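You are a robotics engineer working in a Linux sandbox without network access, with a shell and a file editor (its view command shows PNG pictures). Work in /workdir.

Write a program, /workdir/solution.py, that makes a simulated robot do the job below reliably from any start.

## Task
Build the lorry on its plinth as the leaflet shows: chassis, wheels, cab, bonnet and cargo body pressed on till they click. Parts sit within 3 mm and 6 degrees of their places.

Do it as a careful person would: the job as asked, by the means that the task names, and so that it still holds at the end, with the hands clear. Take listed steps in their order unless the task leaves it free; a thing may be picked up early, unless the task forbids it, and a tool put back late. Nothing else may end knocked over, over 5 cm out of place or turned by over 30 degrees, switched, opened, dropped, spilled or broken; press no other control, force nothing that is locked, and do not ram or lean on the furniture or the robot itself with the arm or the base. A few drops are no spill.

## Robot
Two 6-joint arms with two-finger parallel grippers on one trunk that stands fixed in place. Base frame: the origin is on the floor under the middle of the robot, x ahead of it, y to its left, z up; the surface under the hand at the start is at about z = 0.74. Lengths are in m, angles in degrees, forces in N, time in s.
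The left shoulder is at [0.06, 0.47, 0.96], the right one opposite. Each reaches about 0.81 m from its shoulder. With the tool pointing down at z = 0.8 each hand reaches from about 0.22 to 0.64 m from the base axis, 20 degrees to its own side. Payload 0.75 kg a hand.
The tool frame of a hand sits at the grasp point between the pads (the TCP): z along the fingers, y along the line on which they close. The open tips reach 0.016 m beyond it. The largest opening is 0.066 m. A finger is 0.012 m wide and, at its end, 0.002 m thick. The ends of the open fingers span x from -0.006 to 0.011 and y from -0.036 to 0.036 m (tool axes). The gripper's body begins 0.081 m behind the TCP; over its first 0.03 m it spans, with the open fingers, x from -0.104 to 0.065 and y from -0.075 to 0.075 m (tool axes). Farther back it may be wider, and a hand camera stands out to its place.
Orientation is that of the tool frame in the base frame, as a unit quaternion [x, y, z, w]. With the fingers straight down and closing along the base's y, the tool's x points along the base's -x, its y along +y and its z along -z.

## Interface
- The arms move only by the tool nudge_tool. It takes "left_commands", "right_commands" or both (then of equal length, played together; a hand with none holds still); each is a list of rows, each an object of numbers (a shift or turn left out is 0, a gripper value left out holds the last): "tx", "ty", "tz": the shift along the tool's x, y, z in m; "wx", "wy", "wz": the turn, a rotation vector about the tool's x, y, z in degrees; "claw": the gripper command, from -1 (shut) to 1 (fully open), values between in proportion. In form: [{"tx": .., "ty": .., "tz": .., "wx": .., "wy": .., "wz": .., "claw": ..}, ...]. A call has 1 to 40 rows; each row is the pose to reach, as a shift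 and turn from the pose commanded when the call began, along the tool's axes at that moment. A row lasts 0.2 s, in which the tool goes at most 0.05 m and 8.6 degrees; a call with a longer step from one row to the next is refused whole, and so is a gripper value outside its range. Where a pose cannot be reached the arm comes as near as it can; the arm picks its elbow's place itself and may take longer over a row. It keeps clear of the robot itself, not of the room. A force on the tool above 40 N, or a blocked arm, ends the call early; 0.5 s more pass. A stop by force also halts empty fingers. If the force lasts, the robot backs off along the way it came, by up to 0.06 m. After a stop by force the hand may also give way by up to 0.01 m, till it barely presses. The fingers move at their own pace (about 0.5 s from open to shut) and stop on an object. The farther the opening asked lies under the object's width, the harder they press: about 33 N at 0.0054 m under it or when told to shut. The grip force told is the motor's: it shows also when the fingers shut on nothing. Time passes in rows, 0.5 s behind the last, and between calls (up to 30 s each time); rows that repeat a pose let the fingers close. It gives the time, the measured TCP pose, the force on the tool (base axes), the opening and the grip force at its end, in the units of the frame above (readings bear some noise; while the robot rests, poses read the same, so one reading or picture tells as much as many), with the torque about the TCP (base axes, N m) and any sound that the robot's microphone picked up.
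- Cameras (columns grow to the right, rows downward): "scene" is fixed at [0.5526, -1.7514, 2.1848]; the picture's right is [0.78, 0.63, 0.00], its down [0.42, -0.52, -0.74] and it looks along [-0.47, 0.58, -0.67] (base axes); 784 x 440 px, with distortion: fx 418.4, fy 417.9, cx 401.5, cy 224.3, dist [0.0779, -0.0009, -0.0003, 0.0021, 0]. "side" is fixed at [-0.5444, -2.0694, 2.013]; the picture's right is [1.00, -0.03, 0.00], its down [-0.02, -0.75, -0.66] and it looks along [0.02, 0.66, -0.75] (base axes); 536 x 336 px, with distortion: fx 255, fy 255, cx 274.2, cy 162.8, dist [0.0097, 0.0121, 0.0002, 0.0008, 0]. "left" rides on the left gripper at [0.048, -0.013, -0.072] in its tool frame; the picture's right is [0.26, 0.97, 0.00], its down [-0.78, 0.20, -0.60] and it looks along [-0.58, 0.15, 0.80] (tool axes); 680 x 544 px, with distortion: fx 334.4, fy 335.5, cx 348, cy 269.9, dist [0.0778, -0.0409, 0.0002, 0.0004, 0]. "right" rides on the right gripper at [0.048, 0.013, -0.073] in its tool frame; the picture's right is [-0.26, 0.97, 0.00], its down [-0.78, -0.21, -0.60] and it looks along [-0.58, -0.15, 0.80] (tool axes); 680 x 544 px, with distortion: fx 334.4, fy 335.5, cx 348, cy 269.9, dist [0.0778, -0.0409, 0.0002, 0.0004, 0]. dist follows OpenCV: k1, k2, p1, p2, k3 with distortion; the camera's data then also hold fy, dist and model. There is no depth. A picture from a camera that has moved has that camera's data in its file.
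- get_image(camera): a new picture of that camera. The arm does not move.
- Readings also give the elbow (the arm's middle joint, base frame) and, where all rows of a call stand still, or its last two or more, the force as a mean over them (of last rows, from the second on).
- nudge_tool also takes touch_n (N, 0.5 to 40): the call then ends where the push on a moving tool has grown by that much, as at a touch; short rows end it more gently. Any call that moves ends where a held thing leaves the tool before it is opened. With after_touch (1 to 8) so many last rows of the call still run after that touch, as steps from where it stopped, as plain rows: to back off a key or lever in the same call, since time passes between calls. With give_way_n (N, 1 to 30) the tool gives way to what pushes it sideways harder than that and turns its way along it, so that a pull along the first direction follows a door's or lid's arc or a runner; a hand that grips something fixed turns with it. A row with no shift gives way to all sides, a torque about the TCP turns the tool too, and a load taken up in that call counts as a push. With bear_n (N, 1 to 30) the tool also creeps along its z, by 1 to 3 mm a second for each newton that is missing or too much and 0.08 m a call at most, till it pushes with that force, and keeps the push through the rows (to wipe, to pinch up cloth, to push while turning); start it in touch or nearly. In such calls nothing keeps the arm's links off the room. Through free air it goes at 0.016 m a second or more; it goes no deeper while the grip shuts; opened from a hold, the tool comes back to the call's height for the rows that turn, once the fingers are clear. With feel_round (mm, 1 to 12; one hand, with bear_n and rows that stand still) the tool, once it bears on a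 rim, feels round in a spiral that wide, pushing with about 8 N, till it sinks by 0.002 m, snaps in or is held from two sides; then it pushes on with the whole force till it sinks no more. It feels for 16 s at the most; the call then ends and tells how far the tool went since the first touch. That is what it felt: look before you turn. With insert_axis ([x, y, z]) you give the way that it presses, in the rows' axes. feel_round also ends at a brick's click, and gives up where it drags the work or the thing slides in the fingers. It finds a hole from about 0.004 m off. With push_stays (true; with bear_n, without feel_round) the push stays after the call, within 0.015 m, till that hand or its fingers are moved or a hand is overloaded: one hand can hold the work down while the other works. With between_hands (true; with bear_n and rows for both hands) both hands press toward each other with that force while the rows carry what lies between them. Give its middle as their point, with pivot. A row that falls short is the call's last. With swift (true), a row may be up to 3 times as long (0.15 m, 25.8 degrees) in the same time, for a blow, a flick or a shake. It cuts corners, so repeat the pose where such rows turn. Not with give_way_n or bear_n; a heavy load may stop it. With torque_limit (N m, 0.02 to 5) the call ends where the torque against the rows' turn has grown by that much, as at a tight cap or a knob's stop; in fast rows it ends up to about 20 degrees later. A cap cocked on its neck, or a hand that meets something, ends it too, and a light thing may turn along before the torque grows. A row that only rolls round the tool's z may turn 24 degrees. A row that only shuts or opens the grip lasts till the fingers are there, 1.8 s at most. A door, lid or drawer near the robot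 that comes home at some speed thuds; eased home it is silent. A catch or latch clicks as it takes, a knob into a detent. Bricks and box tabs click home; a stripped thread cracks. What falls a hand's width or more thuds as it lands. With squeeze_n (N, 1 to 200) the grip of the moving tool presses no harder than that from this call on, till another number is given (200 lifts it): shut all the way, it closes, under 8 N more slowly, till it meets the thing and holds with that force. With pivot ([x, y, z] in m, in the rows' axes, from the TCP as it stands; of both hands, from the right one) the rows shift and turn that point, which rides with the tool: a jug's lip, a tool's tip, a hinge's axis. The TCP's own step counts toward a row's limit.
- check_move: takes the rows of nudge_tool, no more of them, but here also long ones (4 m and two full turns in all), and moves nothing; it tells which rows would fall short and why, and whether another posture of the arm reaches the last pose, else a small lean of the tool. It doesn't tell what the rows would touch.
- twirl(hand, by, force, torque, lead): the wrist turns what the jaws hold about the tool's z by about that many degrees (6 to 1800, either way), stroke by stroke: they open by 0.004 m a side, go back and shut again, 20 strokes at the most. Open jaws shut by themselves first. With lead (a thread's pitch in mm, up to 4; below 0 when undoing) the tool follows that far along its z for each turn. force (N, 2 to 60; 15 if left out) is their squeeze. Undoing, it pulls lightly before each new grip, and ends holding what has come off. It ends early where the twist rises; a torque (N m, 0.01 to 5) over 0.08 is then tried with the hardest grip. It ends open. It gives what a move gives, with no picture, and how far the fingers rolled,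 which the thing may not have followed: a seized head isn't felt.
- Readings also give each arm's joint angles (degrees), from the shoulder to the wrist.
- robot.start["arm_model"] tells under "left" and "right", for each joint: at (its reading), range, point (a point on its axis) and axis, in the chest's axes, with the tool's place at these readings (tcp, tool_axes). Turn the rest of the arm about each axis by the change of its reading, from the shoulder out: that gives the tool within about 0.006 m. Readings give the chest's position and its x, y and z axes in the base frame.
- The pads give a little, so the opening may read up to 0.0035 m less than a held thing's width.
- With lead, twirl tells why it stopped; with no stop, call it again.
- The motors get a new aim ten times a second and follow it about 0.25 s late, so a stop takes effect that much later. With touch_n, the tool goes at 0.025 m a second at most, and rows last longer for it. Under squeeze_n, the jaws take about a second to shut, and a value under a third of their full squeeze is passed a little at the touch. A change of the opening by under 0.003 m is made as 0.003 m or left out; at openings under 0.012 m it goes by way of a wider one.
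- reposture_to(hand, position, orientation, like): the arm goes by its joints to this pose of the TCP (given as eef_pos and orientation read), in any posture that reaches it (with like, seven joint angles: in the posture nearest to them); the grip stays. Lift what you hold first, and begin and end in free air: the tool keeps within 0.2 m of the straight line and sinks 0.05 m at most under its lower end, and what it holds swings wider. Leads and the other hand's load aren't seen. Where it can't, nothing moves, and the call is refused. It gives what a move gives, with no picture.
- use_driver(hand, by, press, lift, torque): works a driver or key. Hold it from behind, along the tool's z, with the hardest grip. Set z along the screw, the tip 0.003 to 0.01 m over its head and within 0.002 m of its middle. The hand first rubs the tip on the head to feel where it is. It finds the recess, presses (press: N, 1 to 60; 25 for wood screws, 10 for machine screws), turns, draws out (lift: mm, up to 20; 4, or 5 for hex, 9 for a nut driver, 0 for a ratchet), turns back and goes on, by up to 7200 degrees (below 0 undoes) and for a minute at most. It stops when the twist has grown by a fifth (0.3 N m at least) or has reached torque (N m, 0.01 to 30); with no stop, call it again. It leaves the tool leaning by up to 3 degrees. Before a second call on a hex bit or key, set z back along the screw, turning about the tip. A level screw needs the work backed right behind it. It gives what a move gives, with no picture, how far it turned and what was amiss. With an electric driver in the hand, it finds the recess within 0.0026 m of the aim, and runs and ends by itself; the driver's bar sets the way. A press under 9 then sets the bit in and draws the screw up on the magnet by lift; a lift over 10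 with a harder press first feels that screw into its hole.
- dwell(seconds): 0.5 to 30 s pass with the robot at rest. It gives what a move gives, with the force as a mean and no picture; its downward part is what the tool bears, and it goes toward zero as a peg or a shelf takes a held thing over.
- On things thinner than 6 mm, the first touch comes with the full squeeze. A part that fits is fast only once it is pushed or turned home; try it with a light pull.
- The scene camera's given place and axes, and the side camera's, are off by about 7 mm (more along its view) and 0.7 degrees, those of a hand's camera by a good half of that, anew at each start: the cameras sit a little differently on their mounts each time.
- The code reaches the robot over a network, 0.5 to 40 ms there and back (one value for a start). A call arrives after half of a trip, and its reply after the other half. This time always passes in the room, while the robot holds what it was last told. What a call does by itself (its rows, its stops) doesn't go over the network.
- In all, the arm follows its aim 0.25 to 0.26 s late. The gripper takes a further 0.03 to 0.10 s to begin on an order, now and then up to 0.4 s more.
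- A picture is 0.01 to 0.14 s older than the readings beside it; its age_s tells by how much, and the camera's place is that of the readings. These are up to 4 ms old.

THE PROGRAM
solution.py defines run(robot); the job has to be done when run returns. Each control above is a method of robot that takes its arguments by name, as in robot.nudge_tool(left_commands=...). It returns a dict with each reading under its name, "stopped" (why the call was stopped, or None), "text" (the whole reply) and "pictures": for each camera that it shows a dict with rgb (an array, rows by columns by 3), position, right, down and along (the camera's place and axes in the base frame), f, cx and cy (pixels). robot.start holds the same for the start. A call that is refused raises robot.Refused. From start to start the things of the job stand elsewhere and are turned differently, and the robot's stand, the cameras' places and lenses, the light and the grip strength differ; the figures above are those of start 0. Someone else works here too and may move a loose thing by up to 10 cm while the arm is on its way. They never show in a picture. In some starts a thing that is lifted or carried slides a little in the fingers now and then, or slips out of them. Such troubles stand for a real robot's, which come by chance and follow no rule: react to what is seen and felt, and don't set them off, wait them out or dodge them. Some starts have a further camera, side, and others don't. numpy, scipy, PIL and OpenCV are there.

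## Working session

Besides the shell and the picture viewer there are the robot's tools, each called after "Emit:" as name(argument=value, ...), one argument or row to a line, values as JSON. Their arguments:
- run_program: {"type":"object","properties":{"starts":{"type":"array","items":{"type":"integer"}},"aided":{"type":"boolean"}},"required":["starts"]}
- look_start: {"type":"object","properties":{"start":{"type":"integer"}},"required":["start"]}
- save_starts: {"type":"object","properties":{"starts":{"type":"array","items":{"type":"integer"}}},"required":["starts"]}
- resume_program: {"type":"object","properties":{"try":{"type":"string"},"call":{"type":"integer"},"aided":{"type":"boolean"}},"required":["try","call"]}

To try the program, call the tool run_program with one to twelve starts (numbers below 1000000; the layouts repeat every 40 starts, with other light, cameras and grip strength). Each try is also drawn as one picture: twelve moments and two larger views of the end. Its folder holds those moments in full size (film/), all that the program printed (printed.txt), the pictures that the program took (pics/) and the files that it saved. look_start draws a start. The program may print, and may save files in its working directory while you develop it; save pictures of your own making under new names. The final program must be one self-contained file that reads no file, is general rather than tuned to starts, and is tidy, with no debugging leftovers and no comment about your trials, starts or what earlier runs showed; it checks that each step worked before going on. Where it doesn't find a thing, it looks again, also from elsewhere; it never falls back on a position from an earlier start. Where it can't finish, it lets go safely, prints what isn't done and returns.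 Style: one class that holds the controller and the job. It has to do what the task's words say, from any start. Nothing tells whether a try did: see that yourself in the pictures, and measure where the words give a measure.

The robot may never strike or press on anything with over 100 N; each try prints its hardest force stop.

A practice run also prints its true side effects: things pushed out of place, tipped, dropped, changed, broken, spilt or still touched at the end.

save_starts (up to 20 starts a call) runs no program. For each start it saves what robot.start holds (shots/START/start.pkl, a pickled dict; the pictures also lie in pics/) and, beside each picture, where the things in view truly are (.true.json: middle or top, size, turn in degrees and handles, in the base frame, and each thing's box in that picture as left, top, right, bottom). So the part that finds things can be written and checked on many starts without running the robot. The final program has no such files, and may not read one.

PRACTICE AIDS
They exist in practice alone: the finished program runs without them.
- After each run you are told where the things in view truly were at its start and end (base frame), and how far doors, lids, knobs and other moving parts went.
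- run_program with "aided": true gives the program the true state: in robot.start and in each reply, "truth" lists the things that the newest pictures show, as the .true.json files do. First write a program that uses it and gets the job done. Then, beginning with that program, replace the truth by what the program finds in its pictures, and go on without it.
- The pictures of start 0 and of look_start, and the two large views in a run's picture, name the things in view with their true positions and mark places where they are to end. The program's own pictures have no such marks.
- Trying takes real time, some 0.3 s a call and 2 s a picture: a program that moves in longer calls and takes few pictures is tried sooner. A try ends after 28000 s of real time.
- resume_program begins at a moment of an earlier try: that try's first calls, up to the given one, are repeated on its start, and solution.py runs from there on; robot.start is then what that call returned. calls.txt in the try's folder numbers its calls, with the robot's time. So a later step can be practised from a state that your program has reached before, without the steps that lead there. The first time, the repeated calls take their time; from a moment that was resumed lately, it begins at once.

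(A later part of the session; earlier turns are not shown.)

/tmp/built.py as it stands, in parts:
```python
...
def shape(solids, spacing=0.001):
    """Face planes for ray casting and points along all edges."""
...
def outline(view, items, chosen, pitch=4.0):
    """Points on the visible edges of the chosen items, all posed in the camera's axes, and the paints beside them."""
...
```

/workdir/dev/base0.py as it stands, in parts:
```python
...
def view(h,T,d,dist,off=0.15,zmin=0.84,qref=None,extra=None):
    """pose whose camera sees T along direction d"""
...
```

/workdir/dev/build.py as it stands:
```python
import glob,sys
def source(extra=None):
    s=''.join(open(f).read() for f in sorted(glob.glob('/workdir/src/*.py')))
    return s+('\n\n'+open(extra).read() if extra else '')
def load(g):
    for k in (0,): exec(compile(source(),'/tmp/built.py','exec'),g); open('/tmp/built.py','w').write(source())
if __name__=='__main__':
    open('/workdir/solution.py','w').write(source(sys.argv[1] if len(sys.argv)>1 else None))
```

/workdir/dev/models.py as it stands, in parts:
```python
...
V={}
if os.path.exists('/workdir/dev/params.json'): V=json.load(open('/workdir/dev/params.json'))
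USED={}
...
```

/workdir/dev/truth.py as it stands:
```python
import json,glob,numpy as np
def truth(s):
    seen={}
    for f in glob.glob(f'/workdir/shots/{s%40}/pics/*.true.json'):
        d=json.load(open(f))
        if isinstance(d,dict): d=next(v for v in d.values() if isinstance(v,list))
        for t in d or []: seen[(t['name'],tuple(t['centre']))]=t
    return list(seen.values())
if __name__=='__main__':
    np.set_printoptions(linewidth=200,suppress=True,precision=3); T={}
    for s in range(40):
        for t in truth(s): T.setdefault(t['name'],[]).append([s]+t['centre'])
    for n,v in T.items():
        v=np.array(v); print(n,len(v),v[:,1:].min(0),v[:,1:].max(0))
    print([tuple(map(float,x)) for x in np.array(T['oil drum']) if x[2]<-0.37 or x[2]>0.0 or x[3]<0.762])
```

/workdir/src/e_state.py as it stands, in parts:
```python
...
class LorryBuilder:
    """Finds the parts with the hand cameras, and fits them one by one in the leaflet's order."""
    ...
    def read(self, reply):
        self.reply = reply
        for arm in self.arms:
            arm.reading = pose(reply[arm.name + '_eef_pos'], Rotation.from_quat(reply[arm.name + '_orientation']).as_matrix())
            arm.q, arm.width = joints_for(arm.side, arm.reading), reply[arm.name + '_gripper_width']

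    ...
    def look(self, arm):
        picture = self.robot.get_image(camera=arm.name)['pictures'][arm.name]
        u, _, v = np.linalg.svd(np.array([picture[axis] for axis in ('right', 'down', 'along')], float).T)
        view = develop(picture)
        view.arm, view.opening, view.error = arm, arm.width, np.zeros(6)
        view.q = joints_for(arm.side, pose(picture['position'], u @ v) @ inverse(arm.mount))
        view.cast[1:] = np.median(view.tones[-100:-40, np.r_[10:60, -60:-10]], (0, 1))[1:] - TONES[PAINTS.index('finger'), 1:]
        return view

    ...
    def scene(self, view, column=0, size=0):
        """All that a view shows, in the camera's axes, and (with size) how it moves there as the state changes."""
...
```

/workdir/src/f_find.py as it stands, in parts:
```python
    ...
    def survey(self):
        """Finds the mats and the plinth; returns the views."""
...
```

Emit:
run_program(
  starts=[3,6,11,13,17,20,24,27,28,31,36,39],
)

```text
start 3: the program ran to its end; ended at 82 s after 30 calls; force stops 0; side effects: none; picture: runs/010_start3/film.png
truly, at the start (base frame, m): slate plinth middle [0.362, 0.045, 0.768], turned -89.0 degrees; lorry engine middle [0.433, 0.502, 0.763], turned -167.0 degrees; lorry radiator middle [0.265, 0.483, 0.77], turned -7.0 degrees; lorry seat middle [0.443, 0.436, 0.77], turned 100.0 degrees; lorry seat middle [0.392, 0.429, 0.77], turned 152.0 degrees; steering column middle [0.391, 0.288, 0.767], turned 71.0 degrees; lorry windscreen middle [0.5, -0.253, 0.767], turned -90.0 degrees; cab roof middle [0.478, -0.131, 0.756], turned -90.0 degrees; lorry fuel tank middle [0.482, 0.443, 0.763], turned -90.0 degrees; oil drum middle [0.402, -0.144, 0.769], turned 48.0 degrees; oil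 drum middle [0.42, -0.303, 0.769], turned -130.0 degrees; tailgate middle [0.458, -0.253, 0.761], turned -90.0 degrees; lorry chassis middle [0.365, 0.188, 0.764], turned 91.0 degrees; lorry cab middle [0.478, 0.335, 0.787], turned -90.0 degrees; lorry bonnet middle [0.327, 0.351, 0.773], turned -90.0 degrees; cargo body middle [0.272, -0.108, 0.772], turned -91.0 degrees
truly, at the end (base frame, m): slate plinth middle [0.362, 0.045, 0.768], turned -89.0 degrees; lorry engine middle [0.433, 0.502, 0.763], turned -167.0 degrees; lorry radiator middle [0.265, 0.483, 0.77], turned -7.0 degrees; lorry seat middle [0.443, 0.436, 0.77], turned 100.0 degrees; lorry seat middle [0.392, 0.429, 0.77], turned 152.0 degrees; steering column middle [0.391, 0.288, 0.767], turned 71.0 degrees; lorry windscreen middle [0.5, -0.253, 0.767], turned -90.0 degrees; cab roof middle [0.478, -0.131, 0.756], turned -90.0 degrees; lorry fuel tank middle [0.482, 0.443, 0.763], turned -90.0 degrees; oil drum middle [0.402, -0.144, 0.769], turned 48.0 degrees; oil drum middle [0.42, -0.303, 0.769], turned -130.0 degrees; tailgate middle [0.458, -0.253, 0.761], turned -90.0 degrees; lorry chassis middle [0.365, 0.188, 0.764], turned 91.0 degrees; lorry cab middle [0.478, 0.335, 0.787], turned -90.0 degrees; lorry bonnet middle [0.327, 0.351, 0.773], turned -90.0 degrees; cargo body middle [0.272, -0.108, 0.772], turned -91.0 degrees
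left [ 0.37 -0.31  0.41 -3.54  2.82  0.41  0.    0.23  0.19  0.26  0.08  0.  ] [1.14 1.98 8.37] [-0.33  0.55 -0.12]
right [ 1.17  0.56 -0.3  -1.42  1.12  1.06  0.   -0.31 -0.14  0.2  -0.05  0.  ] [ 3.64 -0.54 -3.88] [-0.49  0.02  0.06]
left mat [348.4 330.2 740. ] 0.5 0.41
right mat [ 354.1 -231.6  740.1] 0.6 0.49
plinth [353.8  49.6 740. ] 1.8 0.55
real 89.6829833984375 cpu 6.153837739 clock 1798815256.5838244

start 6: the program ran to its end; ended at 81 s after 30 calls; force stops 0; side effects: none; picture: runs/010_start6/film.png
truly, at the start (base frame, m): slate plinth middle [0.464, 0.064, 0.768], turned -91.0 degrees; lorry engine middle [0.338, 0.317, 0.765], turned -90.0 degrees; lorry radiator middle [0.332, 0.387, 0.77], turned -90.0 degrees; lorry seat middle [0.541, 0.482, 0.77], turned -51.0 degrees; lorry seat middle [0.508, 0.375, 0.77], turned -27.0 degrees; steering column middle [0.5, 0.305, 0.767], turned 128.0 degrees; lorry windscreen middle [0.585, -0.252, 0.767], turned -91.0 degrees; cab roof middle [0.566, -0.091, 0.756], turned 148.0 degrees; lorry fuel tank middle [0.615, 0.444, 0.763], turned -65.0 degrees; oil drum middle [0.514, -0.039, 0.754], turned 178.0 degrees; oil drum middle [0.481, -0.245, 0.769], turned 92.0 degrees; tailgate middle [0.543, -0.251, 0.761], turned -91.0 degrees; lorry chassis middle [0.458, 0.217, 0.764], turned -90.0 degrees; lorry cab middle [0.578, 0.335, 0.787], turned -90.0 degrees; lorry bonnet middle [0.427, 0.351, 0.773], turned -90.0 degrees; cargo body middle [0.338, -0.123, 0.772], turned -136.0 degrees
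truly, at the end (base frame, m): slate plinth middle [0.464, 0.064, 0.768], turned -91.0 degrees; lorry engine middle [0.338, 0.317, 0.765], turned -90.0 degrees; lorry radiator middle [0.332, 0.387, 0.77], turned -90.0 degrees; lorry seat middle [0.541, 0.482, 0.77], turned -51.0 degrees; lorry seat middle [0.508, 0.375, 0.77], turned -27.0 degrees; steering column middle [0.5, 0.305, 0.767], turned 128.0 degrees; lorry windscreen middle [0.585, -0.252, 0.767], turned -91.0 degrees; cab roof middle [0.566, -0.091, 0.756], turned 148.0 degrees; lorry fuel tank middle [0.615, 0.444, 0.763], turned -65.0 degrees; oil drum middle [0.514, -0.039, 0.754], turned 178.0 degrees; oil drum middle [0.481, -0.245, 0.769], turned 92.0 degrees; tailgate middle [0.543, -0.251, 0.761], turned -91.0 degrees; lorry chassis middle [0.458, 0.217, 0.764], turned -90.0 degrees; lorry cab middle [0.578, 0.335, 0.787], turned -90.0 degrees; lorry bonnet middle [0.427, 0.351, 0.773], turned -90.0 degrees; cargo body middle [0.338, -0.123, 0.772], turned -136.0 degrees
left [-0.29  0.02 -0.07 -0.13 -0.11  4.6   0.    0.07 -0.16 -0.01  0.14  0.  ] [ 0.83 -0.51 -2.53] [-0.18  0.2   0.2 ]
right [ 0.26  0.37  0.08 -0.61 -2.07 -1.76  0.   -0.22 -0.21 -0.19  0.03  0.  ] [ 2.18  4.14 -1.35] [-0.08 -0.38  0.16]
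left mat [461.8 327.2 740. ] 0.3 0.6
right mat [ 450.5 -230.4  740. ] -0.6 0.48
plinth [466.8  65.4 740. ] -0.4 0.61
real 86.78221893310547 cpu 6.211814438999999 clock 1798815255.5862858

start 11: the program ran to its end; ended at 82 s after 30 calls; force stops 0; side effects: none; picture: runs/010_start11/film.png
truly, at the start (base frame, m): slate plinth middle [0.555, 0.055, 0.768], turned -92.0 degrees; lorry engine middle [0.438, 0.317, 0.765], turned -90.0 degrees; lorry radiator middle [0.457, 0.413, 0.77], turned 175.0 degrees; lorry seat middle [0.447, 0.517, 0.753], turned -100.0 degrees; lorry seat middle [0.589, 0.505, 0.762], turned 176.0 degrees; steering column middle [0.59, 0.288, 0.767], turned 18.0 degrees; lorry windscreen middle [0.7, -0.253, 0.767], turned -90.0 degrees; cab roof middle [0.666, -0.113, 0.756], turned -104.0 degrees; lorry fuel tank middle [0.682, 0.443, 0.763], turned -90.0 degrees; oil drum middle [0.59, -0.111, 0.769], turned -90.0 degrees; oil drum middle [0.554, -0.199, 0.769], turned 127.0 degrees; tailgate middle [0.658, -0.253, 0.761], turned -90.0 degrees; lorry chassis middle [0.558, 0.217, 0.764], turned -90.0 degrees; lorry cab middle [0.678, 0.335, 0.787], turned -90.0 degrees; lorry bonnet middle [0.527, 0.351, 0.773], turned -90.0 degrees; cargo body middle [0.43, -0.128, 0.772], turned 101.0 degrees
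truly, at the end (base frame, m): slate plinth middle [0.555, 0.055, 0.768], turned -92.0 degrees; lorry engine middle [0.438, 0.317, 0.765], turned -90.0 degrees; lorry radiator middle [0.457, 0.413, 0.77], turned 175.0 degrees; lorry seat middle [0.447, 0.517, 0.753], turned -100.0 degrees; lorry seat middle [0.589, 0.505, 0.762], turned 176.0 degrees; steering column middle [0.59, 0.288, 0.767], turned 18.0 degrees; lorry windscreen middle [0.7, -0.253, 0.767], turned -90.0 degrees; cab roof middle [0.666, -0.113, 0.756], turned -104.0 degrees; lorry fuel tank middle [0.682, 0.443, 0.763], turned -90.0 degrees; oil drum middle [0.59, -0.111, 0.769], turned -90.0 degrees; oil drum middle [0.554, -0.199, 0.769], turned 127.0 degrees; tailgate middle [0.658, -0.253, 0.761], turned -90.0 degrees; lorry chassis middle [0.558, 0.217, 0.764], turned -90.0 degrees; lorry cab middle [0.678, 0.335, 0.787], turned -90.0 degrees; lorry bonnet middle [0.527, 0.351, 0.773], turned -90.0 degrees; cargo body middle [0.43, -0.128, 0.772], turned 101.0 degrees
left [ 0.49 -0.16  0.39 -3.01  0.96  2.45  0.    0.07 -0.36 -0.11  0.05  0.  ] [-2.56 -2.35  0.84] [ 0.1   0.07 -0.02]
right [ 0.27  0.35 -0.43  0.55 -0.13  3.43  0.   -0.06 -0.08  0.03  0.18  0.  ] [-0.47 -2.22 -1.4 ] [-0.26  0.09 -0.18]
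left mat [557.  331.  739.9] 0.3 0.58
right mat [ 560.9 -230.3  740. ] 0.4 0.51
plinth [553.5  60.2 740.1] -1.9 0.63
real 87.90933084487915 cpu 6.144851548 clock 1798815258.3615587

start 13: the program ran to its end; ended at 79 s after 30 calls; force stops 0; side effects: none; picture: runs/010_start13/film.png
truly, at the start (base frame, m): slate plinth middle [0.465, 0.045, 0.768], turned -90.0 degrees; lorry engine middle [0.338, 0.317, 0.765], turned -90.0 degrees; lorry radiator middle [0.353, 0.36, 0.77], turned 20.0 degrees; lorry seat middle [0.41, 0.531, 0.752], turned -1.0 degrees; lorry seat middle [0.508, 0.52, 0.752], turned -19.0 degrees; steering column middle [0.487, 0.321, 0.767], turned -177.0 degrees; lorry windscreen middle [0.592, -0.256, 0.767], turned -90.0 degrees; cab roof middle [0.57, -0.134, 0.756], turned -90.0 degrees; lorry fuel tank middle [0.616, 0.453, 0.763], turned 176.0 degrees; oil drum middle [0.511, -0.083, 0.769], turned -176.0 degrees; oil drum middle [0.526, -0.365, 0.769], turned -85.0 degrees; tailgate middle [0.55, -0.256, 0.761], turned -90.0 degrees; lorry chassis middle [0.458, 0.217, 0.764], turned -90.0 degrees; lorry cab middle [0.572, 0.328, 0.778], turned 16.0 degrees; lorry bonnet middle [0.427, 0.351, 0.773], turned -90.0 degrees; cargo body middle [0.393, -0.121, 0.772], turned -132.0 degrees
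truly, at the end (base frame, m): slate plinth middle [0.465, 0.045, 0.768], turned -90.0 degrees; lorry engine middle [0.338, 0.317, 0.765], turned -90.0 degrees; lorry radiator middle [0.353, 0.36, 0.77], turned 20.0 degrees; lorry seat middle [0.41, 0.531, 0.752], turned -1.0 degrees; lorry seat middle [0.508, 0.52, 0.752], turned -19.0 degrees; steering column middle [0.487, 0.321, 0.767], turned -177.0 degrees; lorry windscreen middle [0.592, -0.256, 0.767], turned -90.0 degrees; cab roof middle [0.57, -0.134, 0.756], turned -90.0 degrees; lorry fuel tank middle [0.616, 0.453, 0.763], turned 176.0 degrees; oil drum middle [0.511, -0.083, 0.769], turned -176.0 degrees; oil drum middle [0.526, -0.365, 0.769], turned -85.0 degrees; tailgate middle [0.55, -0.256, 0.761], turned -90.0 degrees; lorry chassis middle [0.458, 0.217, 0.764], turned -90.0 degrees; lorry cab middle [0.572, 0.328, 0.778], turned 16.0 degrees; lorry bonnet middle [0.427, 0.351, 0.773], turned -90.0 degrees; cargo body middle [0.393, -0.121, 0.772], turned -132.0 degrees
left [ 0.74 -0.05  0.18 -1.95 -1.44  0.8   0.   -0.01 -0.17  0.1   0.08  0.  ] [-1.73 -0.04  3.75] [ 0.26  0.09 -0.08]
right [-0.15  0.5  -0.42 -0.2   0.54 -3.69  0.   -0.16 -0.15 -0.12  0.08  0.  ] [-0.29 -1.62 -1.02] [0.08 0.19 0.2 ]
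left mat [463.7 325.4 740. ] -0.3 0.6
right mat [ 452.9 -238.5  740. ] -0.5 0.51
plinth [467.1  44.5 740. ] -0.3 0.6
real 79.51290249824524 cpu 6.101842109000001 clock 1798815278.5691423

start 17: the program ran to its end; ended at 81 s after 30 calls; force stops 0; side effects: none; picture: runs/010_start17/film.png
truly, at the start (base frame, m): slate plinth middle [0.456, 0.024, 0.768], turned -88.0 degrees; lorry engine middle [0.338, 0.317, 0.765], turned -90.0 degrees; lorry radiator middle [0.341, 0.4, 0.77], turned 8.0 degrees; lorry seat middle [0.492, 0.453, 0.77], turned -63.0 degrees; lorry seat middle [0.417, 0.523, 0.753], turned -75.0 degrees; steering column middle [0.52, 0.395, 0.767], turned -110.0 degrees; lorry windscreen middle [0.6, -0.253, 0.767], turned -90.0 degrees; cab roof middle [0.578, -0.131, 0.756], turned -90.0 degrees; lorry fuel tank middle [0.582, 0.443, 0.763], turned -90.0 degrees; oil drum middle [0.505, -0.127, 0.769], turned 19.0 degrees; oil drum middle [0.338, -0.301, 0.769], turned 27.0 degrees; tailgate middle [0.558, -0.253, 0.761], turned -90.0 degrees; lorry chassis middle [0.458, 0.217, 0.764], turned -90.0 degrees; lorry cab middle [0.578, 0.335, 0.787], turned -90.0 degrees; lorry bonnet middle [0.429, 0.333, 0.773], turned 75.0 degrees; cargo body middle [0.372, -0.133, 0.772], turned -90.0 degrees
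truly, at the end (base frame, m): slate plinth middle [0.456, 0.024, 0.768], turned -88.0 degrees; lorry engine middle [0.338, 0.317, 0.765], turned -90.0 degrees; lorry radiator middle [0.341, 0.4, 0.77], turned 8.0 degrees; lorry seat middle [0.492, 0.453, 0.77], turned -63.0 degrees; lorry seat middle [0.417, 0.523, 0.753], turned -75.0 degrees; steering column middle [0.52, 0.395, 0.767], turned -110.0 degrees; lorry windscreen middle [0.6, -0.253, 0.767], turned -90.0 degrees; cab roof middle [0.578, -0.131, 0.756], turned -90.0 degrees; lorry fuel tank middle [0.582, 0.443, 0.763], turned -90.0 degrees; oil drum middle [0.505, -0.127, 0.769], turned 19.0 degrees; oil drum middle [0.338, -0.301, 0.769], turned 27.0 degrees; tailgate middle [0.558, -0.253, 0.761], turned -90.0 degrees; lorry chassis middle [0.458, 0.217, 0.764], turned -90.0 degrees; lorry cab middle [0.578, 0.335, 0.787], turned -90.0 degrees; lorry bonnet middle [0.429, 0.333, 0.773], turned 75.0 degrees; cargo body middle [0.372, -0.133, 0.772], turned -90.0 degrees
left [-0.14  0.03  0.01  2.86 -1.33  0.38  0.   -0.06 -0.22 -0.12 -0.05  0.  ] [ 2.7  -0.12 -4.24] [-0.22  0.69 -0.01]
right [-0.16  0.26  0.13 -2.53  2.37  1.9   0.   -0.06 -0.26  0.07  0.17  0.  ] [ 0.1  -4.18  4.74] [-0.35  0.16 -0.11]
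left mat [463.2 317.1 740. ] -0.9 0.6
right mat [ 454.7 -244.   739.9] -0.8 0.53
plinth [454.9  15.7 740. ] 0.7 0.63
real 82.51568531990051 cpu 5.91815544 clock 1798815302.1677816

start 20: the program ran to its end; ended at 82 s after 30 calls; force stops 0; side effects: none; picture: runs/010_start20/film.png
truly, at the start (base frame, m): slate plinth middle [0.564, 0.053, 0.768], turned -84.0 degrees; lorry engine middle [0.42, 0.307, 0.765], turned 145.0 degrees; lorry radiator middle [0.432, 0.387, 0.77], turned -90.0 degrees; lorry seat middle [0.469, 0.547, 0.747], turned -173.0 degrees; lorry seat middle [0.591, 0.457, 0.77], turned 133.0 degrees; steering column middle [0.608, 0.323, 0.767], turned -90.0 degrees; lorry windscreen middle [0.7, -0.253, 0.767], turned -90.0 degrees; cab roof middle [0.667, -0.097, 0.756], turned -178.0 degrees; lorry fuel tank middle [0.682, 0.443, 0.763], turned -90.0 degrees; oil drum middle [0.563, -0.102, 0.769], turned -63.0 degrees; oil drum middle [0.508, -0.226, 0.769], turned 40.0 degrees; tailgate middle [0.658, -0.253, 0.761], turned -90.0 degrees; lorry chassis middle [0.558, 0.217, 0.764], turned -90.0 degrees; lorry cab middle [0.678, 0.335, 0.787], turned -90.0 degrees; lorry bonnet middle [0.527, 0.351, 0.773], turned -90.0 degrees; cargo body middle [0.472, -0.133, 0.772], turned -90.0 degrees
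truly, at the end (base frame, m): slate plinth middle [0.564, 0.053, 0.768], turned -84.0 degrees; lorry engine middle [0.42, 0.307, 0.765], turned 145.0 degrees; lorry radiator middle [0.432, 0.387, 0.77], turned -90.0 degrees; lorry seat middle [0.591, 0.457, 0.77], turned 133.0 degrees; steering column middle [0.608, 0.323, 0.767], turned -90.0 degrees; lorry windscreen middle [0.7, -0.253, 0.767], turned -90.0 degrees; cab roof middle [0.667, -0.097, 0.756], turned -178.0 degrees; lorry fuel tank middle [0.682, 0.443, 0.763], turned -90.0 degrees; oil drum middle [0.563, -0.102, 0.769], turned -63.0 degrees; oil drum middle [0.508, -0.226, 0.769], turned 40.0 degrees; tailgate middle [0.658, -0.253, 0.761], turned -90.0 degrees; lorry chassis middle [0.558, 0.217, 0.764], turned -90.0 degrees; lorry cab middle [0.678, 0.335, 0.787], turned -90.0 degrees; lorry bonnet middle [0.527, 0.351, 0.773], turned -90.0 degrees; cargo body middle [0.472, -0.133, 0.772], turned -90.0 degrees; lorry wheel middle [0.442, 0.453, 0.774], turned 150.0 degrees
left [-0.87 -0.06  0.28 -0.11  2.16 -5.02  0.    0.01 -0.16  0.1  -0.07  0.  ] [-2.6   3.48  0.01] [-0.48  0.46 -0.13]
right [ 1.17  0.25 -0.05 -1.13 -1.65 -0.03  0.   -0.03 -0.19  0.    0.1   0.  ] [ 3.9  -3.16  0.17] [ 0.21  0.14 -0.1 ]
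left mat [553.7 332.6 740. ] 0.9 0.6
right mat [ 562.1 -228.   740. ] 0.8 0.52
plinth [562.   60.7 740.1] 6.9 0.63
real 82.43954682350159 cpu 6.013356819 clock 1798815277.7574365

start 24: the program ran to its end; ended at 78 s after 30 calls; force stops 0; side effects: none; picture: runs/010_start24/film.png
truly, at the start (base frame, m): slate plinth middle [0.465, 0.045, 0.768], turned -90.0 degrees; lorry engine middle [0.338, 0.317, 0.765], turned -90.0 degrees; lorry radiator middle [0.518, 0.475, 0.77], turned 129.0 degrees; lorry seat middle [0.428, 0.52, 0.753], turned -105.0 degrees; lorry seat middle [0.315, 0.396, 0.77], turned 36.0 degrees; steering column middle [0.508, 0.323, 0.767], turned -90.0 degrees; lorry windscreen middle [0.6, -0.253, 0.767], turned -90.0 degrees; cab roof middle [0.578, -0.11, 0.756], turned 106.0 degrees; lorry fuel tank middle [0.61, 0.425, 0.763], turned 153.0 degrees; oil drum middle [0.471, -0.041, 0.761], turned -142.0 degrees; oil drum middle [0.501, -0.196, 0.769], turned 179.0 degrees; tailgate middle [0.558, -0.253, 0.761], turned -90.0 degrees; lorry chassis middle [0.458, 0.217, 0.764], turned -90.0 degrees; lorry cab middle [0.578, 0.335, 0.787], turned -90.0 degrees; lorry bonnet middle [0.427, 0.351, 0.773], turned -90.0 degrees; cargo body middle [0.372, -0.133, 0.772], turned -90.0 degrees
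truly, at the end (base frame, m): slate plinth middle [0.465, 0.045, 0.768], turned -90.0 degrees; lorry engine middle [0.338, 0.317, 0.765], turned -90.0 degrees; lorry radiator middle [0.518, 0.475, 0.77], turned 129.0 degrees; lorry seat middle [0.428, 0.52, 0.753], turned -105.0 degrees; lorry seat middle [0.315, 0.396, 0.77], turned 36.0 degrees; steering column middle [0.508, 0.323, 0.767], turned -90.0 degrees; lorry windscreen middle [0.6, -0.253, 0.767], turned -90.0 degrees; cab roof middle [0.578, -0.11, 0.756], turned 106.0 degrees; lorry fuel tank middle [0.61, 0.425, 0.763], turned 153.0 degrees; oil drum middle [0.471, -0.041, 0.761], turned -142.0 degrees; oil drum middle [0.501, -0.196, 0.769], turned 179.0 degrees; tailgate middle [0.558, -0.253, 0.761], turned -90.0 degrees; lorry chassis middle [0.458, 0.217, 0.764], turned -90.0 degrees; lorry cab middle [0.578, 0.335, 0.787], turned -90.0 degrees; lorry bonnet middle [0.427, 0.351, 0.773], turned -90.0 degrees; cargo body middle [0.372, -0.133, 0.772], turned -90.0 degrees
left [-0.26  0.08 -0.18  0.43 -2.07 -1.26  0.    0.05 -0.39  0.17 -0.    0.  ] [-0.12 -3.03  2.84] [-0.17 -0.29 -0.33]
right [ 0.5   0.03  0.04 -1.1  -3.64  1.87  0.    0.02 -0.14 -0.02  0.02  0.  ] [-0.77 -3.11 -2.89] [-0.31  0.28  0.15]
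left mat [469.1 326.9 740. ] 0.3 0.58
right mat [ 471.4 -234.2  740. ] 0.2 0.51
plinth [475.5  46.2 740. ] 0.3 0.61
real 77.78794741630554 cpu 6.127977778 clock 1798815302.3996751

start 27: the program ran to its end; ended at 82 s after 30 calls; force stops 0; side effects: none; picture: runs/010_start27/film.png
truly, at the start (base frame, m): slate plinth middle [0.453, 0.029, 0.768], turned -88.0 degrees; lorry engine middle [0.338, 0.317, 0.765], turned -90.0 degrees; lorry radiator middle [0.332, 0.387, 0.77], turned -90.0 degrees; lorry seat middle [0.498, 0.483, 0.77], turned 70.0 degrees; lorry seat middle [0.525, 0.416, 0.77], turned 173.0 degrees; steering column middle [0.396, 0.511, 0.749], turned -161.0 degrees; lorry windscreen middle [0.6, -0.253, 0.767], turned -90.0 degrees; cab roof middle [0.57, -0.119, 0.756], turned 176.0 degrees; lorry fuel tank middle [0.582, 0.443, 0.763], turned -90.0 degrees; oil drum middle [0.473, -0.09, 0.769], turned 28.0 degrees; oil drum middle [0.322, -0.243, 0.769], turned 40.0 degrees; tailgate middle [0.558, -0.253, 0.761], turned -90.0 degrees; lorry chassis middle [0.458, 0.217, 0.764], turned -90.0 degrees; lorry cab middle [0.58, 0.326, 0.778], turned 72.0 degrees; lorry bonnet middle [0.427, 0.351, 0.773], turned -90.0 degrees; cargo body middle [0.372, -0.133, 0.772], turned -90.0 degrees
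truly, at the end (base frame, m): slate plinth middle [0.453, 0.029, 0.768], turned -88.0 degrees; lorry engine middle [0.338, 0.317, 0.765], turned -90.0 degrees; lorry radiator middle [0.332, 0.387, 0.77], turned -90.0 degrees; lorry seat middle [0.498, 0.483, 0.77], turned 70.0 degrees; lorry seat middle [0.525, 0.416, 0.77], turned 173.0 degrees; lorry windscreen middle [0.6, -0.253, 0.767], turned -90.0 degrees; cab roof middle [0.57, -0.119, 0.756], turned 176.0 degrees; oil drum middle [0.473, -0.09, 0.769], turned 28.0 degrees; oil drum middle [0.322, -0.243, 0.769], turned 40.0 degrees; tailgate middle [0.558, -0.253, 0.761], turned -90.0 degrees; lorry chassis middle [0.458, 0.217, 0.764], turned -90.0 degrees; lorry cab middle [0.58, 0.326, 0.778], turned 72.0 degrees; lorry bonnet middle [0.427, 0.351, 0.773], turned -90.0 degrees; cargo body middle [0.372, -0.133, 0.772], turned -90.0 degrees; lorry wheel middle [0.342, 0.453, 0.774], turned 150.0 degrees; lorry wheel middle [0.432, 0.453, 0.774], turned 150.0 degrees
left [-0.38  0.06  0.36  0.98  0.24 -1.79  0.   -0.27 -0.08 -0.36  0.01  0.  ] [ 1.84 -4.31 -5.39] [-0.05  0.19 -0.09]
right [-0.34 -0.09  0.42  0.11  0.96  0.66  0.   -0.07 -0.07 -0.09  0.1   0.  ] [-0.59  1.48  1.05] [ 0.16 -0.11 -0.21]
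left mat [457.7 324.7 740. ] -0.1 0.59
right mat [ 456.2 -236.3  740. ] -0.2 0.48
plinth [449.6  27.9 740. ] 1.8 0.61
real 83.5296094417572 cpu 6.268263908 clock 1798815303.2320766

start 28: the program ran to its end; ended at 80 s after 30 calls; force stops 0; side effects: none; picture: runs/010_start28/film.png
truly, at the start (base frame, m): slate plinth middle [0.37, 0.053, 0.768], turned -91.0 degrees; lorry engine middle [0.231, 0.327, 0.765], turned -168.0 degrees; lorry radiator middle [0.324, 0.295, 0.77], turned 169.0 degrees; lorry seat middle [0.293, 0.491, 0.77], turned 179.0 degrees; lorry seat middle [0.421, 0.504, 0.767], turned -52.0 degrees; steering column middle [0.352, 0.498, 0.759], turned -168.0 degrees; lorry windscreen middle [0.499, -0.252, 0.767], turned -91.0 degrees; cab roof middle [0.468, -0.121, 0.756], turned -102.0 degrees; lorry fuel tank middle [0.482, 0.443, 0.763], turned -90.0 degrees; oil drum middle [0.369, -0.072, 0.769], turned -15.0 degrees; oil drum middle [0.453, -0.363, 0.769], turned -135.0 degrees; tailgate middle [0.457, -0.251, 0.761], turned -91.0 degrees; lorry chassis middle [0.358, 0.217, 0.764], turned -90.0 degrees; lorry cab middle [0.478, 0.335, 0.787], turned -90.0 degrees; lorry bonnet middle [0.326, 0.389, 0.773], turned -5.0 degrees; cargo body middle [0.272, -0.129, 0.772], turned -91.0 degrees
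truly, at the end (base frame, m): slate plinth middle [0.37, 0.053, 0.768], turned -91.0 degrees; lorry engine middle [0.231, 0.327, 0.765], turned -168.0 degrees; lorry radiator middle [0.324, 0.295, 0.77], turned 169.0 degrees; lorry seat middle [0.293, 0.491, 0.77], turned 179.0 degrees; lorry seat middle [0.421, 0.504, 0.767], turned -52.0 degrees; steering column middle [0.352, 0.498, 0.759], turned -168.0 degrees; lorry windscreen middle [0.499, -0.252, 0.767], turned -91.0 degrees; cab roof middle [0.468, -0.121, 0.756], turned -102.0 degrees; lorry fuel tank middle [0.482, 0.443, 0.763], turned -90.0 degrees; oil drum middle [0.369, -0.072, 0.769], turned -15.0 degrees; oil drum middle [0.453, -0.363, 0.769], turned -135.0 degrees; tailgate middle [0.457, -0.251, 0.761], turned -91.0 degrees; lorry chassis middle [0.358, 0.217, 0.764], turned -90.0 degrees; lorry cab middle [0.478, 0.335, 0.787], turned -90.0 degrees; lorry bonnet middle [0.326, 0.389, 0.773], turned -5.0 degrees; cargo body middle [0.272, -0.129, 0.772], turned -91.0 degrees
left [-1.12 -0.02  0.44  2.51 -0.81  1.55  0.   -0.33 -0.41 -0.22 -0.02  0.  ] [-2.58 -0.67 -8.62] [ 0.46  0.07 -0.29]
right [ 1.05  0.18 -0.2  -2.31 -1.61  0.76  0.    0.02 -0.14  0.53 -0.06  0.  ] [ 3.   -2.58 -2.71] [-0.26  0.21  0.42]
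left mat [362.9 325.5 739.9] 0.3 0.53
right mat [ 364.8 -232.4  740.1] -0.3 0.48
plinth [374.3  53.6 740. ] -0.2 0.61
real 83.94856214523315 cpu 6.152202266000001 clock 1798815305.6859798

start 31: the program ran to its end; ended at 80 s after 30 calls; force stops 0; side effects: none; picture: runs/010_start31/film.png
truly, at the start (base frame, m): slate plinth middle [0.408, 0.083, 0.768], turned -91.0 degrees; lorry engine middle [0.288, 0.367, 0.765], turned -90.0 degrees; lorry radiator middle [0.468, 0.494, 0.77], turned 2.0 degrees; lorry seat middle [0.438, 0.58, 0.753], turned -71.0 degrees; lorry seat middle [0.458, 0.445, 0.77], turned -90.0 degrees; steering column middle [0.312, 0.562, 0.749], turned -34.0 degrees; lorry windscreen middle [0.55, -0.203, 0.767], turned -90.0 degrees; cab roof middle [0.528, -0.081, 0.756], turned -90.0 degrees; lorry fuel tank middle [0.532, 0.493, 0.763], turned -90.0 degrees; oil drum middle [0.427, -0.031, 0.769], turned 169.0 degrees; oil drum middle [0.496, -0.303, 0.769], turned -46.0 degrees; tailgate middle [0.508, -0.203, 0.761], turned -90.0 degrees; lorry chassis middle [0.428, 0.262, 0.764], turned 92.0 degrees; lorry cab middle [0.528, 0.385, 0.787], turned -90.0 degrees; lorry bonnet middle [0.377, 0.401, 0.773], turned -90.0 degrees; cargo body middle [0.322, -0.083, 0.772], turned -90.0 degrees
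truly, at the end (base frame, m): slate plinth middle [0.408, 0.083, 0.768], turned -91.0 degrees; lorry engine middle [0.288, 0.367, 0.765], turned -90.0 degrees; lorry radiator middle [0.468, 0.494, 0.77], turned 2.0 degrees; lorry seat middle [0.438, 0.58, 0.753], turned -71.0 degrees; lorry seat middle [0.458, 0.445, 0.77], turned -90.0 degrees; steering column middle [0.312, 0.562, 0.749], turned -34.0 degrees; lorry windscreen middle [0.55, -0.203, 0.767], turned -90.0 degrees; cab roof middle [0.528, -0.081, 0.756], turned -90.0 degrees; lorry fuel tank middle [0.532, 0.493, 0.763], turned -90.0 degrees; oil drum middle [0.427, -0.031, 0.769], turned 169.0 degrees; oil drum middle [0.496, -0.303, 0.769], turned -46.0 degrees; tailgate middle [0.508, -0.203, 0.761], turned -90.0 degrees; lorry chassis middle [0.428, 0.262, 0.764], turned 92.0 degrees; lorry cab middle [0.528, 0.385, 0.787], turned -90.0 degrees; lorry bonnet middle [0.377, 0.401, 0.773], turned -90.0 degrees; cargo body middle [0.322, -0.083, 0.772], turned -90.0 degrees
left [ 0.32  0.47 -0.03 -2.25 -0.09 -2.13  0.   -0.46  0.11 -0.37  0.23  0.  ] [-0.41 -1.79  1.58] [-0.51  0.04  0.14]
right [-2.41 -0.88  0.55  7.33  0.28  0.39  0.    0.41 -0.38 -0.05  0.22  0.  ] [ 4.5   2.   -4.56] [-0.24  0.11 -0.08]
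left mat [410.6 379.4 739.9] -0.1 0.59
right mat [ 408.9 -180.9  740.1] -0.3 0.54
plinth [407.2  87.  740. ] -1.0 0.61
real 83.78421783447266 cpu 6.32917785 clock 1798815279.9081051

start 36: the program ran to its end; ended at 79 s after 30 calls; force stops 0; side effects: none; picture: runs/010_start36/film.png
truly, at the start (base frame, m): slate plinth middle [0.559, 0.043, 0.768], turned -84.0 degrees; lorry engine middle [0.438, 0.317, 0.765], turned -90.0 degrees; lorry radiator middle [0.432, 0.387, 0.77], turned -90.0 degrees; lorry seat middle [0.49, 0.503, 0.767], turned 55.0 degrees; lorry seat middle [0.605, 0.349, 0.77], turned 62.0 degrees; steering column middle [0.541, 0.489, 0.767], turned 9.0 degrees; lorry windscreen middle [0.7, -0.253, 0.767], turned -90.0 degrees; cab roof middle [0.678, -0.131, 0.756], turned -90.0 degrees; lorry fuel tank middle [0.682, 0.443, 0.763], turned -90.0 degrees; oil drum middle [0.598, -0.085, 0.769], turned -93.0 degrees; oil drum middle [0.681, -0.361, 0.769], turned -70.0 degrees; tailgate middle [0.658, -0.253, 0.761], turned -90.0 degrees; lorry chassis middle [0.558, 0.217, 0.764], turned -90.0 degrees; lorry cab middle [0.678, 0.335, 0.787], turned -90.0 degrees; lorry bonnet middle [0.527, 0.351, 0.773], turned -90.0 degrees; cargo body middle [0.472, -0.133, 0.772], turned -90.0 degrees
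truly, at the end (base frame, m): slate plinth middle [0.559, 0.043, 0.768], turned -84.0 degrees; lorry engine middle [0.438, 0.317, 0.765], turned -90.0 degrees; lorry radiator middle [0.432, 0.387, 0.77], turned -90.0 degrees; lorry seat middle [0.49, 0.503, 0.767], turned 55.0 degrees; lorry seat middle [0.605, 0.349, 0.77], turned 62.0 degrees; lorry windscreen middle [0.7, -0.253, 0.767], turned -90.0 degrees; cab roof middle [0.678, -0.131, 0.756], turned -90.0 degrees; lorry fuel tank middle [0.682, 0.443, 0.763], turned -90.0 degrees; oil drum middle [0.598, -0.085, 0.769], turned -93.0 degrees; oil drum middle [0.681, -0.361, 0.769], turned -70.0 degrees; tailgate middle [0.658, -0.253, 0.761], turned -90.0 degrees; lorry chassis middle [0.558, 0.217, 0.764], turned -90.0 degrees; lorry cab middle [0.678, 0.335, 0.787], turned -90.0 degrees; lorry bonnet middle [0.527, 0.351, 0.773], turned -90.0 degrees; cargo body middle [0.472, -0.133, 0.772], turned -90.0 degrees; lorry wheel middle [0.442, 0.453, 0.774], turned 150.0 degrees
left [-0.96 -0.03  0.04  3.03 -0.11 -1.98  0.   -0.07 -0.1  -0.03  0.25  0.  ] [ 0.87 -2.25 -4.77] [ 0.16  0.3  -0.13]
right [-0.67 -0.3   0.57  0.97 -0.07  0.79  0.    0.05 -0.18 -0.05  0.14  0.  ] [ 1.79  2.62 -0.23] [-0.28 -0.33  0.02]
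left mat [560.4 323.1 740. ] -0.0 0.58
right mat [ 559.  -237.3  740. ] -0.2 0.51
plinth [558.4  41.  740.1] 5.6 0.6
real 82.0727379322052 cpu 6.223093858 clock 1798815257.469787

start 39: the program ran to its end; ended at 79 s after 30 calls; force stops 0; side effects: none; picture: runs/010_start39/film.png
truly, at the start (base frame, m): slate plinth middle [0.511, 0.048, 0.768], turned -85.0 degrees; lorry engine middle [0.384, 0.35, 0.765], turned 43.0 degrees; lorry radiator middle [0.553, 0.487, 0.77], turned -128.0 degrees; lorry seat middle [0.564, 0.414, 0.77], turned 25.0 degrees; lorry seat middle [0.468, 0.518, 0.752], turned 4.0 degrees; steering column middle [0.553, 0.347, 0.767], turned 159.0 degrees; lorry windscreen middle [0.635, -0.251, 0.767], turned -92.0 degrees; cab roof middle [0.616, -0.128, 0.756], turned -92.0 degrees; lorry fuel tank middle [0.656, 0.42, 0.763], turned 23.0 degrees; oil drum middle [0.552, -0.115, 0.769], turned -111.0 degrees; oil drum middle [0.612, -0.331, 0.769], turned -37.0 degrees; tailgate middle [0.593, -0.25, 0.761], turned -92.0 degrees; lorry chassis middle [0.531, 0.218, 0.764], turned 92.0 degrees; lorry cab middle [0.628, 0.335, 0.787], turned -90.0 degrees; lorry bonnet middle [0.477, 0.351, 0.773], turned -90.0 degrees; cargo body middle [0.411, -0.125, 0.772], turned -92.0 degrees
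truly, at the end (base frame, m): slate plinth middle [0.511, 0.048, 0.768], turned -85.0 degrees; lorry engine middle [0.384, 0.35, 0.765], turned 43.0 degrees; lorry radiator middle [0.553, 0.487, 0.77], turned -128.0 degrees; lorry seat middle [0.564, 0.414, 0.77], turned 25.0 degrees; lorry seat middle [0.468, 0.518, 0.752], turned 4.0 degrees; steering column middle [0.553, 0.347, 0.767], turned 159.0 degrees; lorry windscreen middle [0.635, -0.251, 0.767], turned -92.0 degrees; cab roof middle [0.616, -0.128, 0.756], turned -92.0 degrees; lorry fuel tank middle [0.656, 0.42, 0.763], turned 23.0 degrees; oil drum middle [0.552, -0.115, 0.769], turned -111.0 degrees; oil drum middle [0.612, -0.331, 0.769], turned -37.0 degrees; tailgate middle [0.593, -0.25, 0.761], turned -92.0 degrees; lorry chassis middle [0.531, 0.218, 0.764], turned 92.0 degrees; lorry cab middle [0.628, 0.335, 0.787], turned -90.0 degrees; lorry bonnet middle [0.477, 0.351, 0.773], turned -90.0 degrees; cargo body middle [0.411, -0.125, 0.772], turned -92.0 degrees
left [ 0.54  0.07  0.07 -2.78  0.99  3.56  0.   -0.07 -0.06  0.16  0.1   0.  ] [ 2.93 -2.92 -9.05] [-0.51 -0.17  0.08]
right [ 0.69  0.58 -0.28 -0.62 -1.09  2.16  0.   -0.08 -0.34  0.1  -0.12  0.  ] [-3.86  0.46 10.39] [-0.13  0.33 -0.28]
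left mat [507.7 330.4 740. ] 0.4 0.55
right mat [ 498.4 -225.2  740. ] -0.9 0.53
plinth [510.8  53.2 740. ] 5.4 0.64
real 81.08533143997192 cpu 6.3010997 clock 1798815281.6206732
```

```bash
cd /workdir && ls runs && ls runs/009_start5 && df -h /workdir | tail -1
```

```text
002_start1
004_start0
005_start3
006_start3
007_start5
008_start5
009_start5
010_start11
010_start13
010_start17
010_start20
010_start24
010_start27
010_start28
010_start3
010_start31
010_start36
010_start39
010_start6
calls.txt
film
film.png
pics
printed.txt
raw.pkl
solution.py
/dev/vda        252G  2.3G   79G   3% /
```

```bash
cd /workdir
cat > dev/replay.py <<'E'
"""offline: rebuild the survey state from a run's raw.pkl"""
import pickle,glob,os,sys,time
sys.path.insert(0,'/workdir/dev')
import build; build.load(globals())
from truth import truth
np.set_printoptions(precision=2,suppress=True,linewidth=200)
RUNS={int(d.split('start')[1]):d for d in sorted(glob.glob('/workdir/runs/009_start*')+glob.glob('/workdir/runs/01[0-3]_start*')) if os.path.exists(d+'/raw.pkl')}
def replay(start,folder=None):
    raw=pickle.load(open((folder or RUNS[start])+'/raw.pkl','rb'))
    class R:
        start=raw[0][2]
        def get_image(s,camera):
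            c,p,r=raw.pop(0); assert c==camera; b.read(r); return {'pictures':{c:p}}
    b=LorryBuilder(R()); b.face=lambda *a,**k:None; b.park=lambda *a,**k:None
    return b,b.survey()
def overlay(b,view,scale=1,only=None,crop=None):
    items,owners=b.scene(view)
    im=cv2.resize(np.clip(view.rgb,0,255).astype(np.uint8),None,fx=scale,fy=scale,interpolation=cv2.INTER_CUBIC)
    ch=[i for i,o in enumerate(owners) if o is not None and (only is None or any(o is x for x in only))]
    if ch:
        e=outline(view,items,ch,2.0)
        for u,v in (e.uv+.5)*scale-.5: cv2.circle(im,(int(round(u)),int(round(v))),0,(255,0,255),-1)
    return im
def sheet(ims,cols,name):
    h=max(i.shape[0] for i in ims); w=max(i.shape[1] for i in ims)
    ims=[cv2.copyMakeBorder(i,0,h-i.shape[0],0,w-i.shape[1],0) for i in ims]
    ims+= [np.zeros_like(ims[0])]*(-len(ims)%cols)
    cv2.imwrite(name,np.vstack([np.hstack(ims[k:k+cols]) for k in range(0,len(ims),cols)])[...,::-1])
E
cat > /tmp/a.py <<'E'
exec(open('/workdir/dev/replay.py').read())
b,views=replay(13)
sheet([overlay(b,v) for v in views[:6]],3,'/tmp/l.png'); sheet([overlay(b,v) for v in views[6:]],3,'/tmp/r.png')
E
python3 /tmp/a.py
```

```text
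(no output)
```

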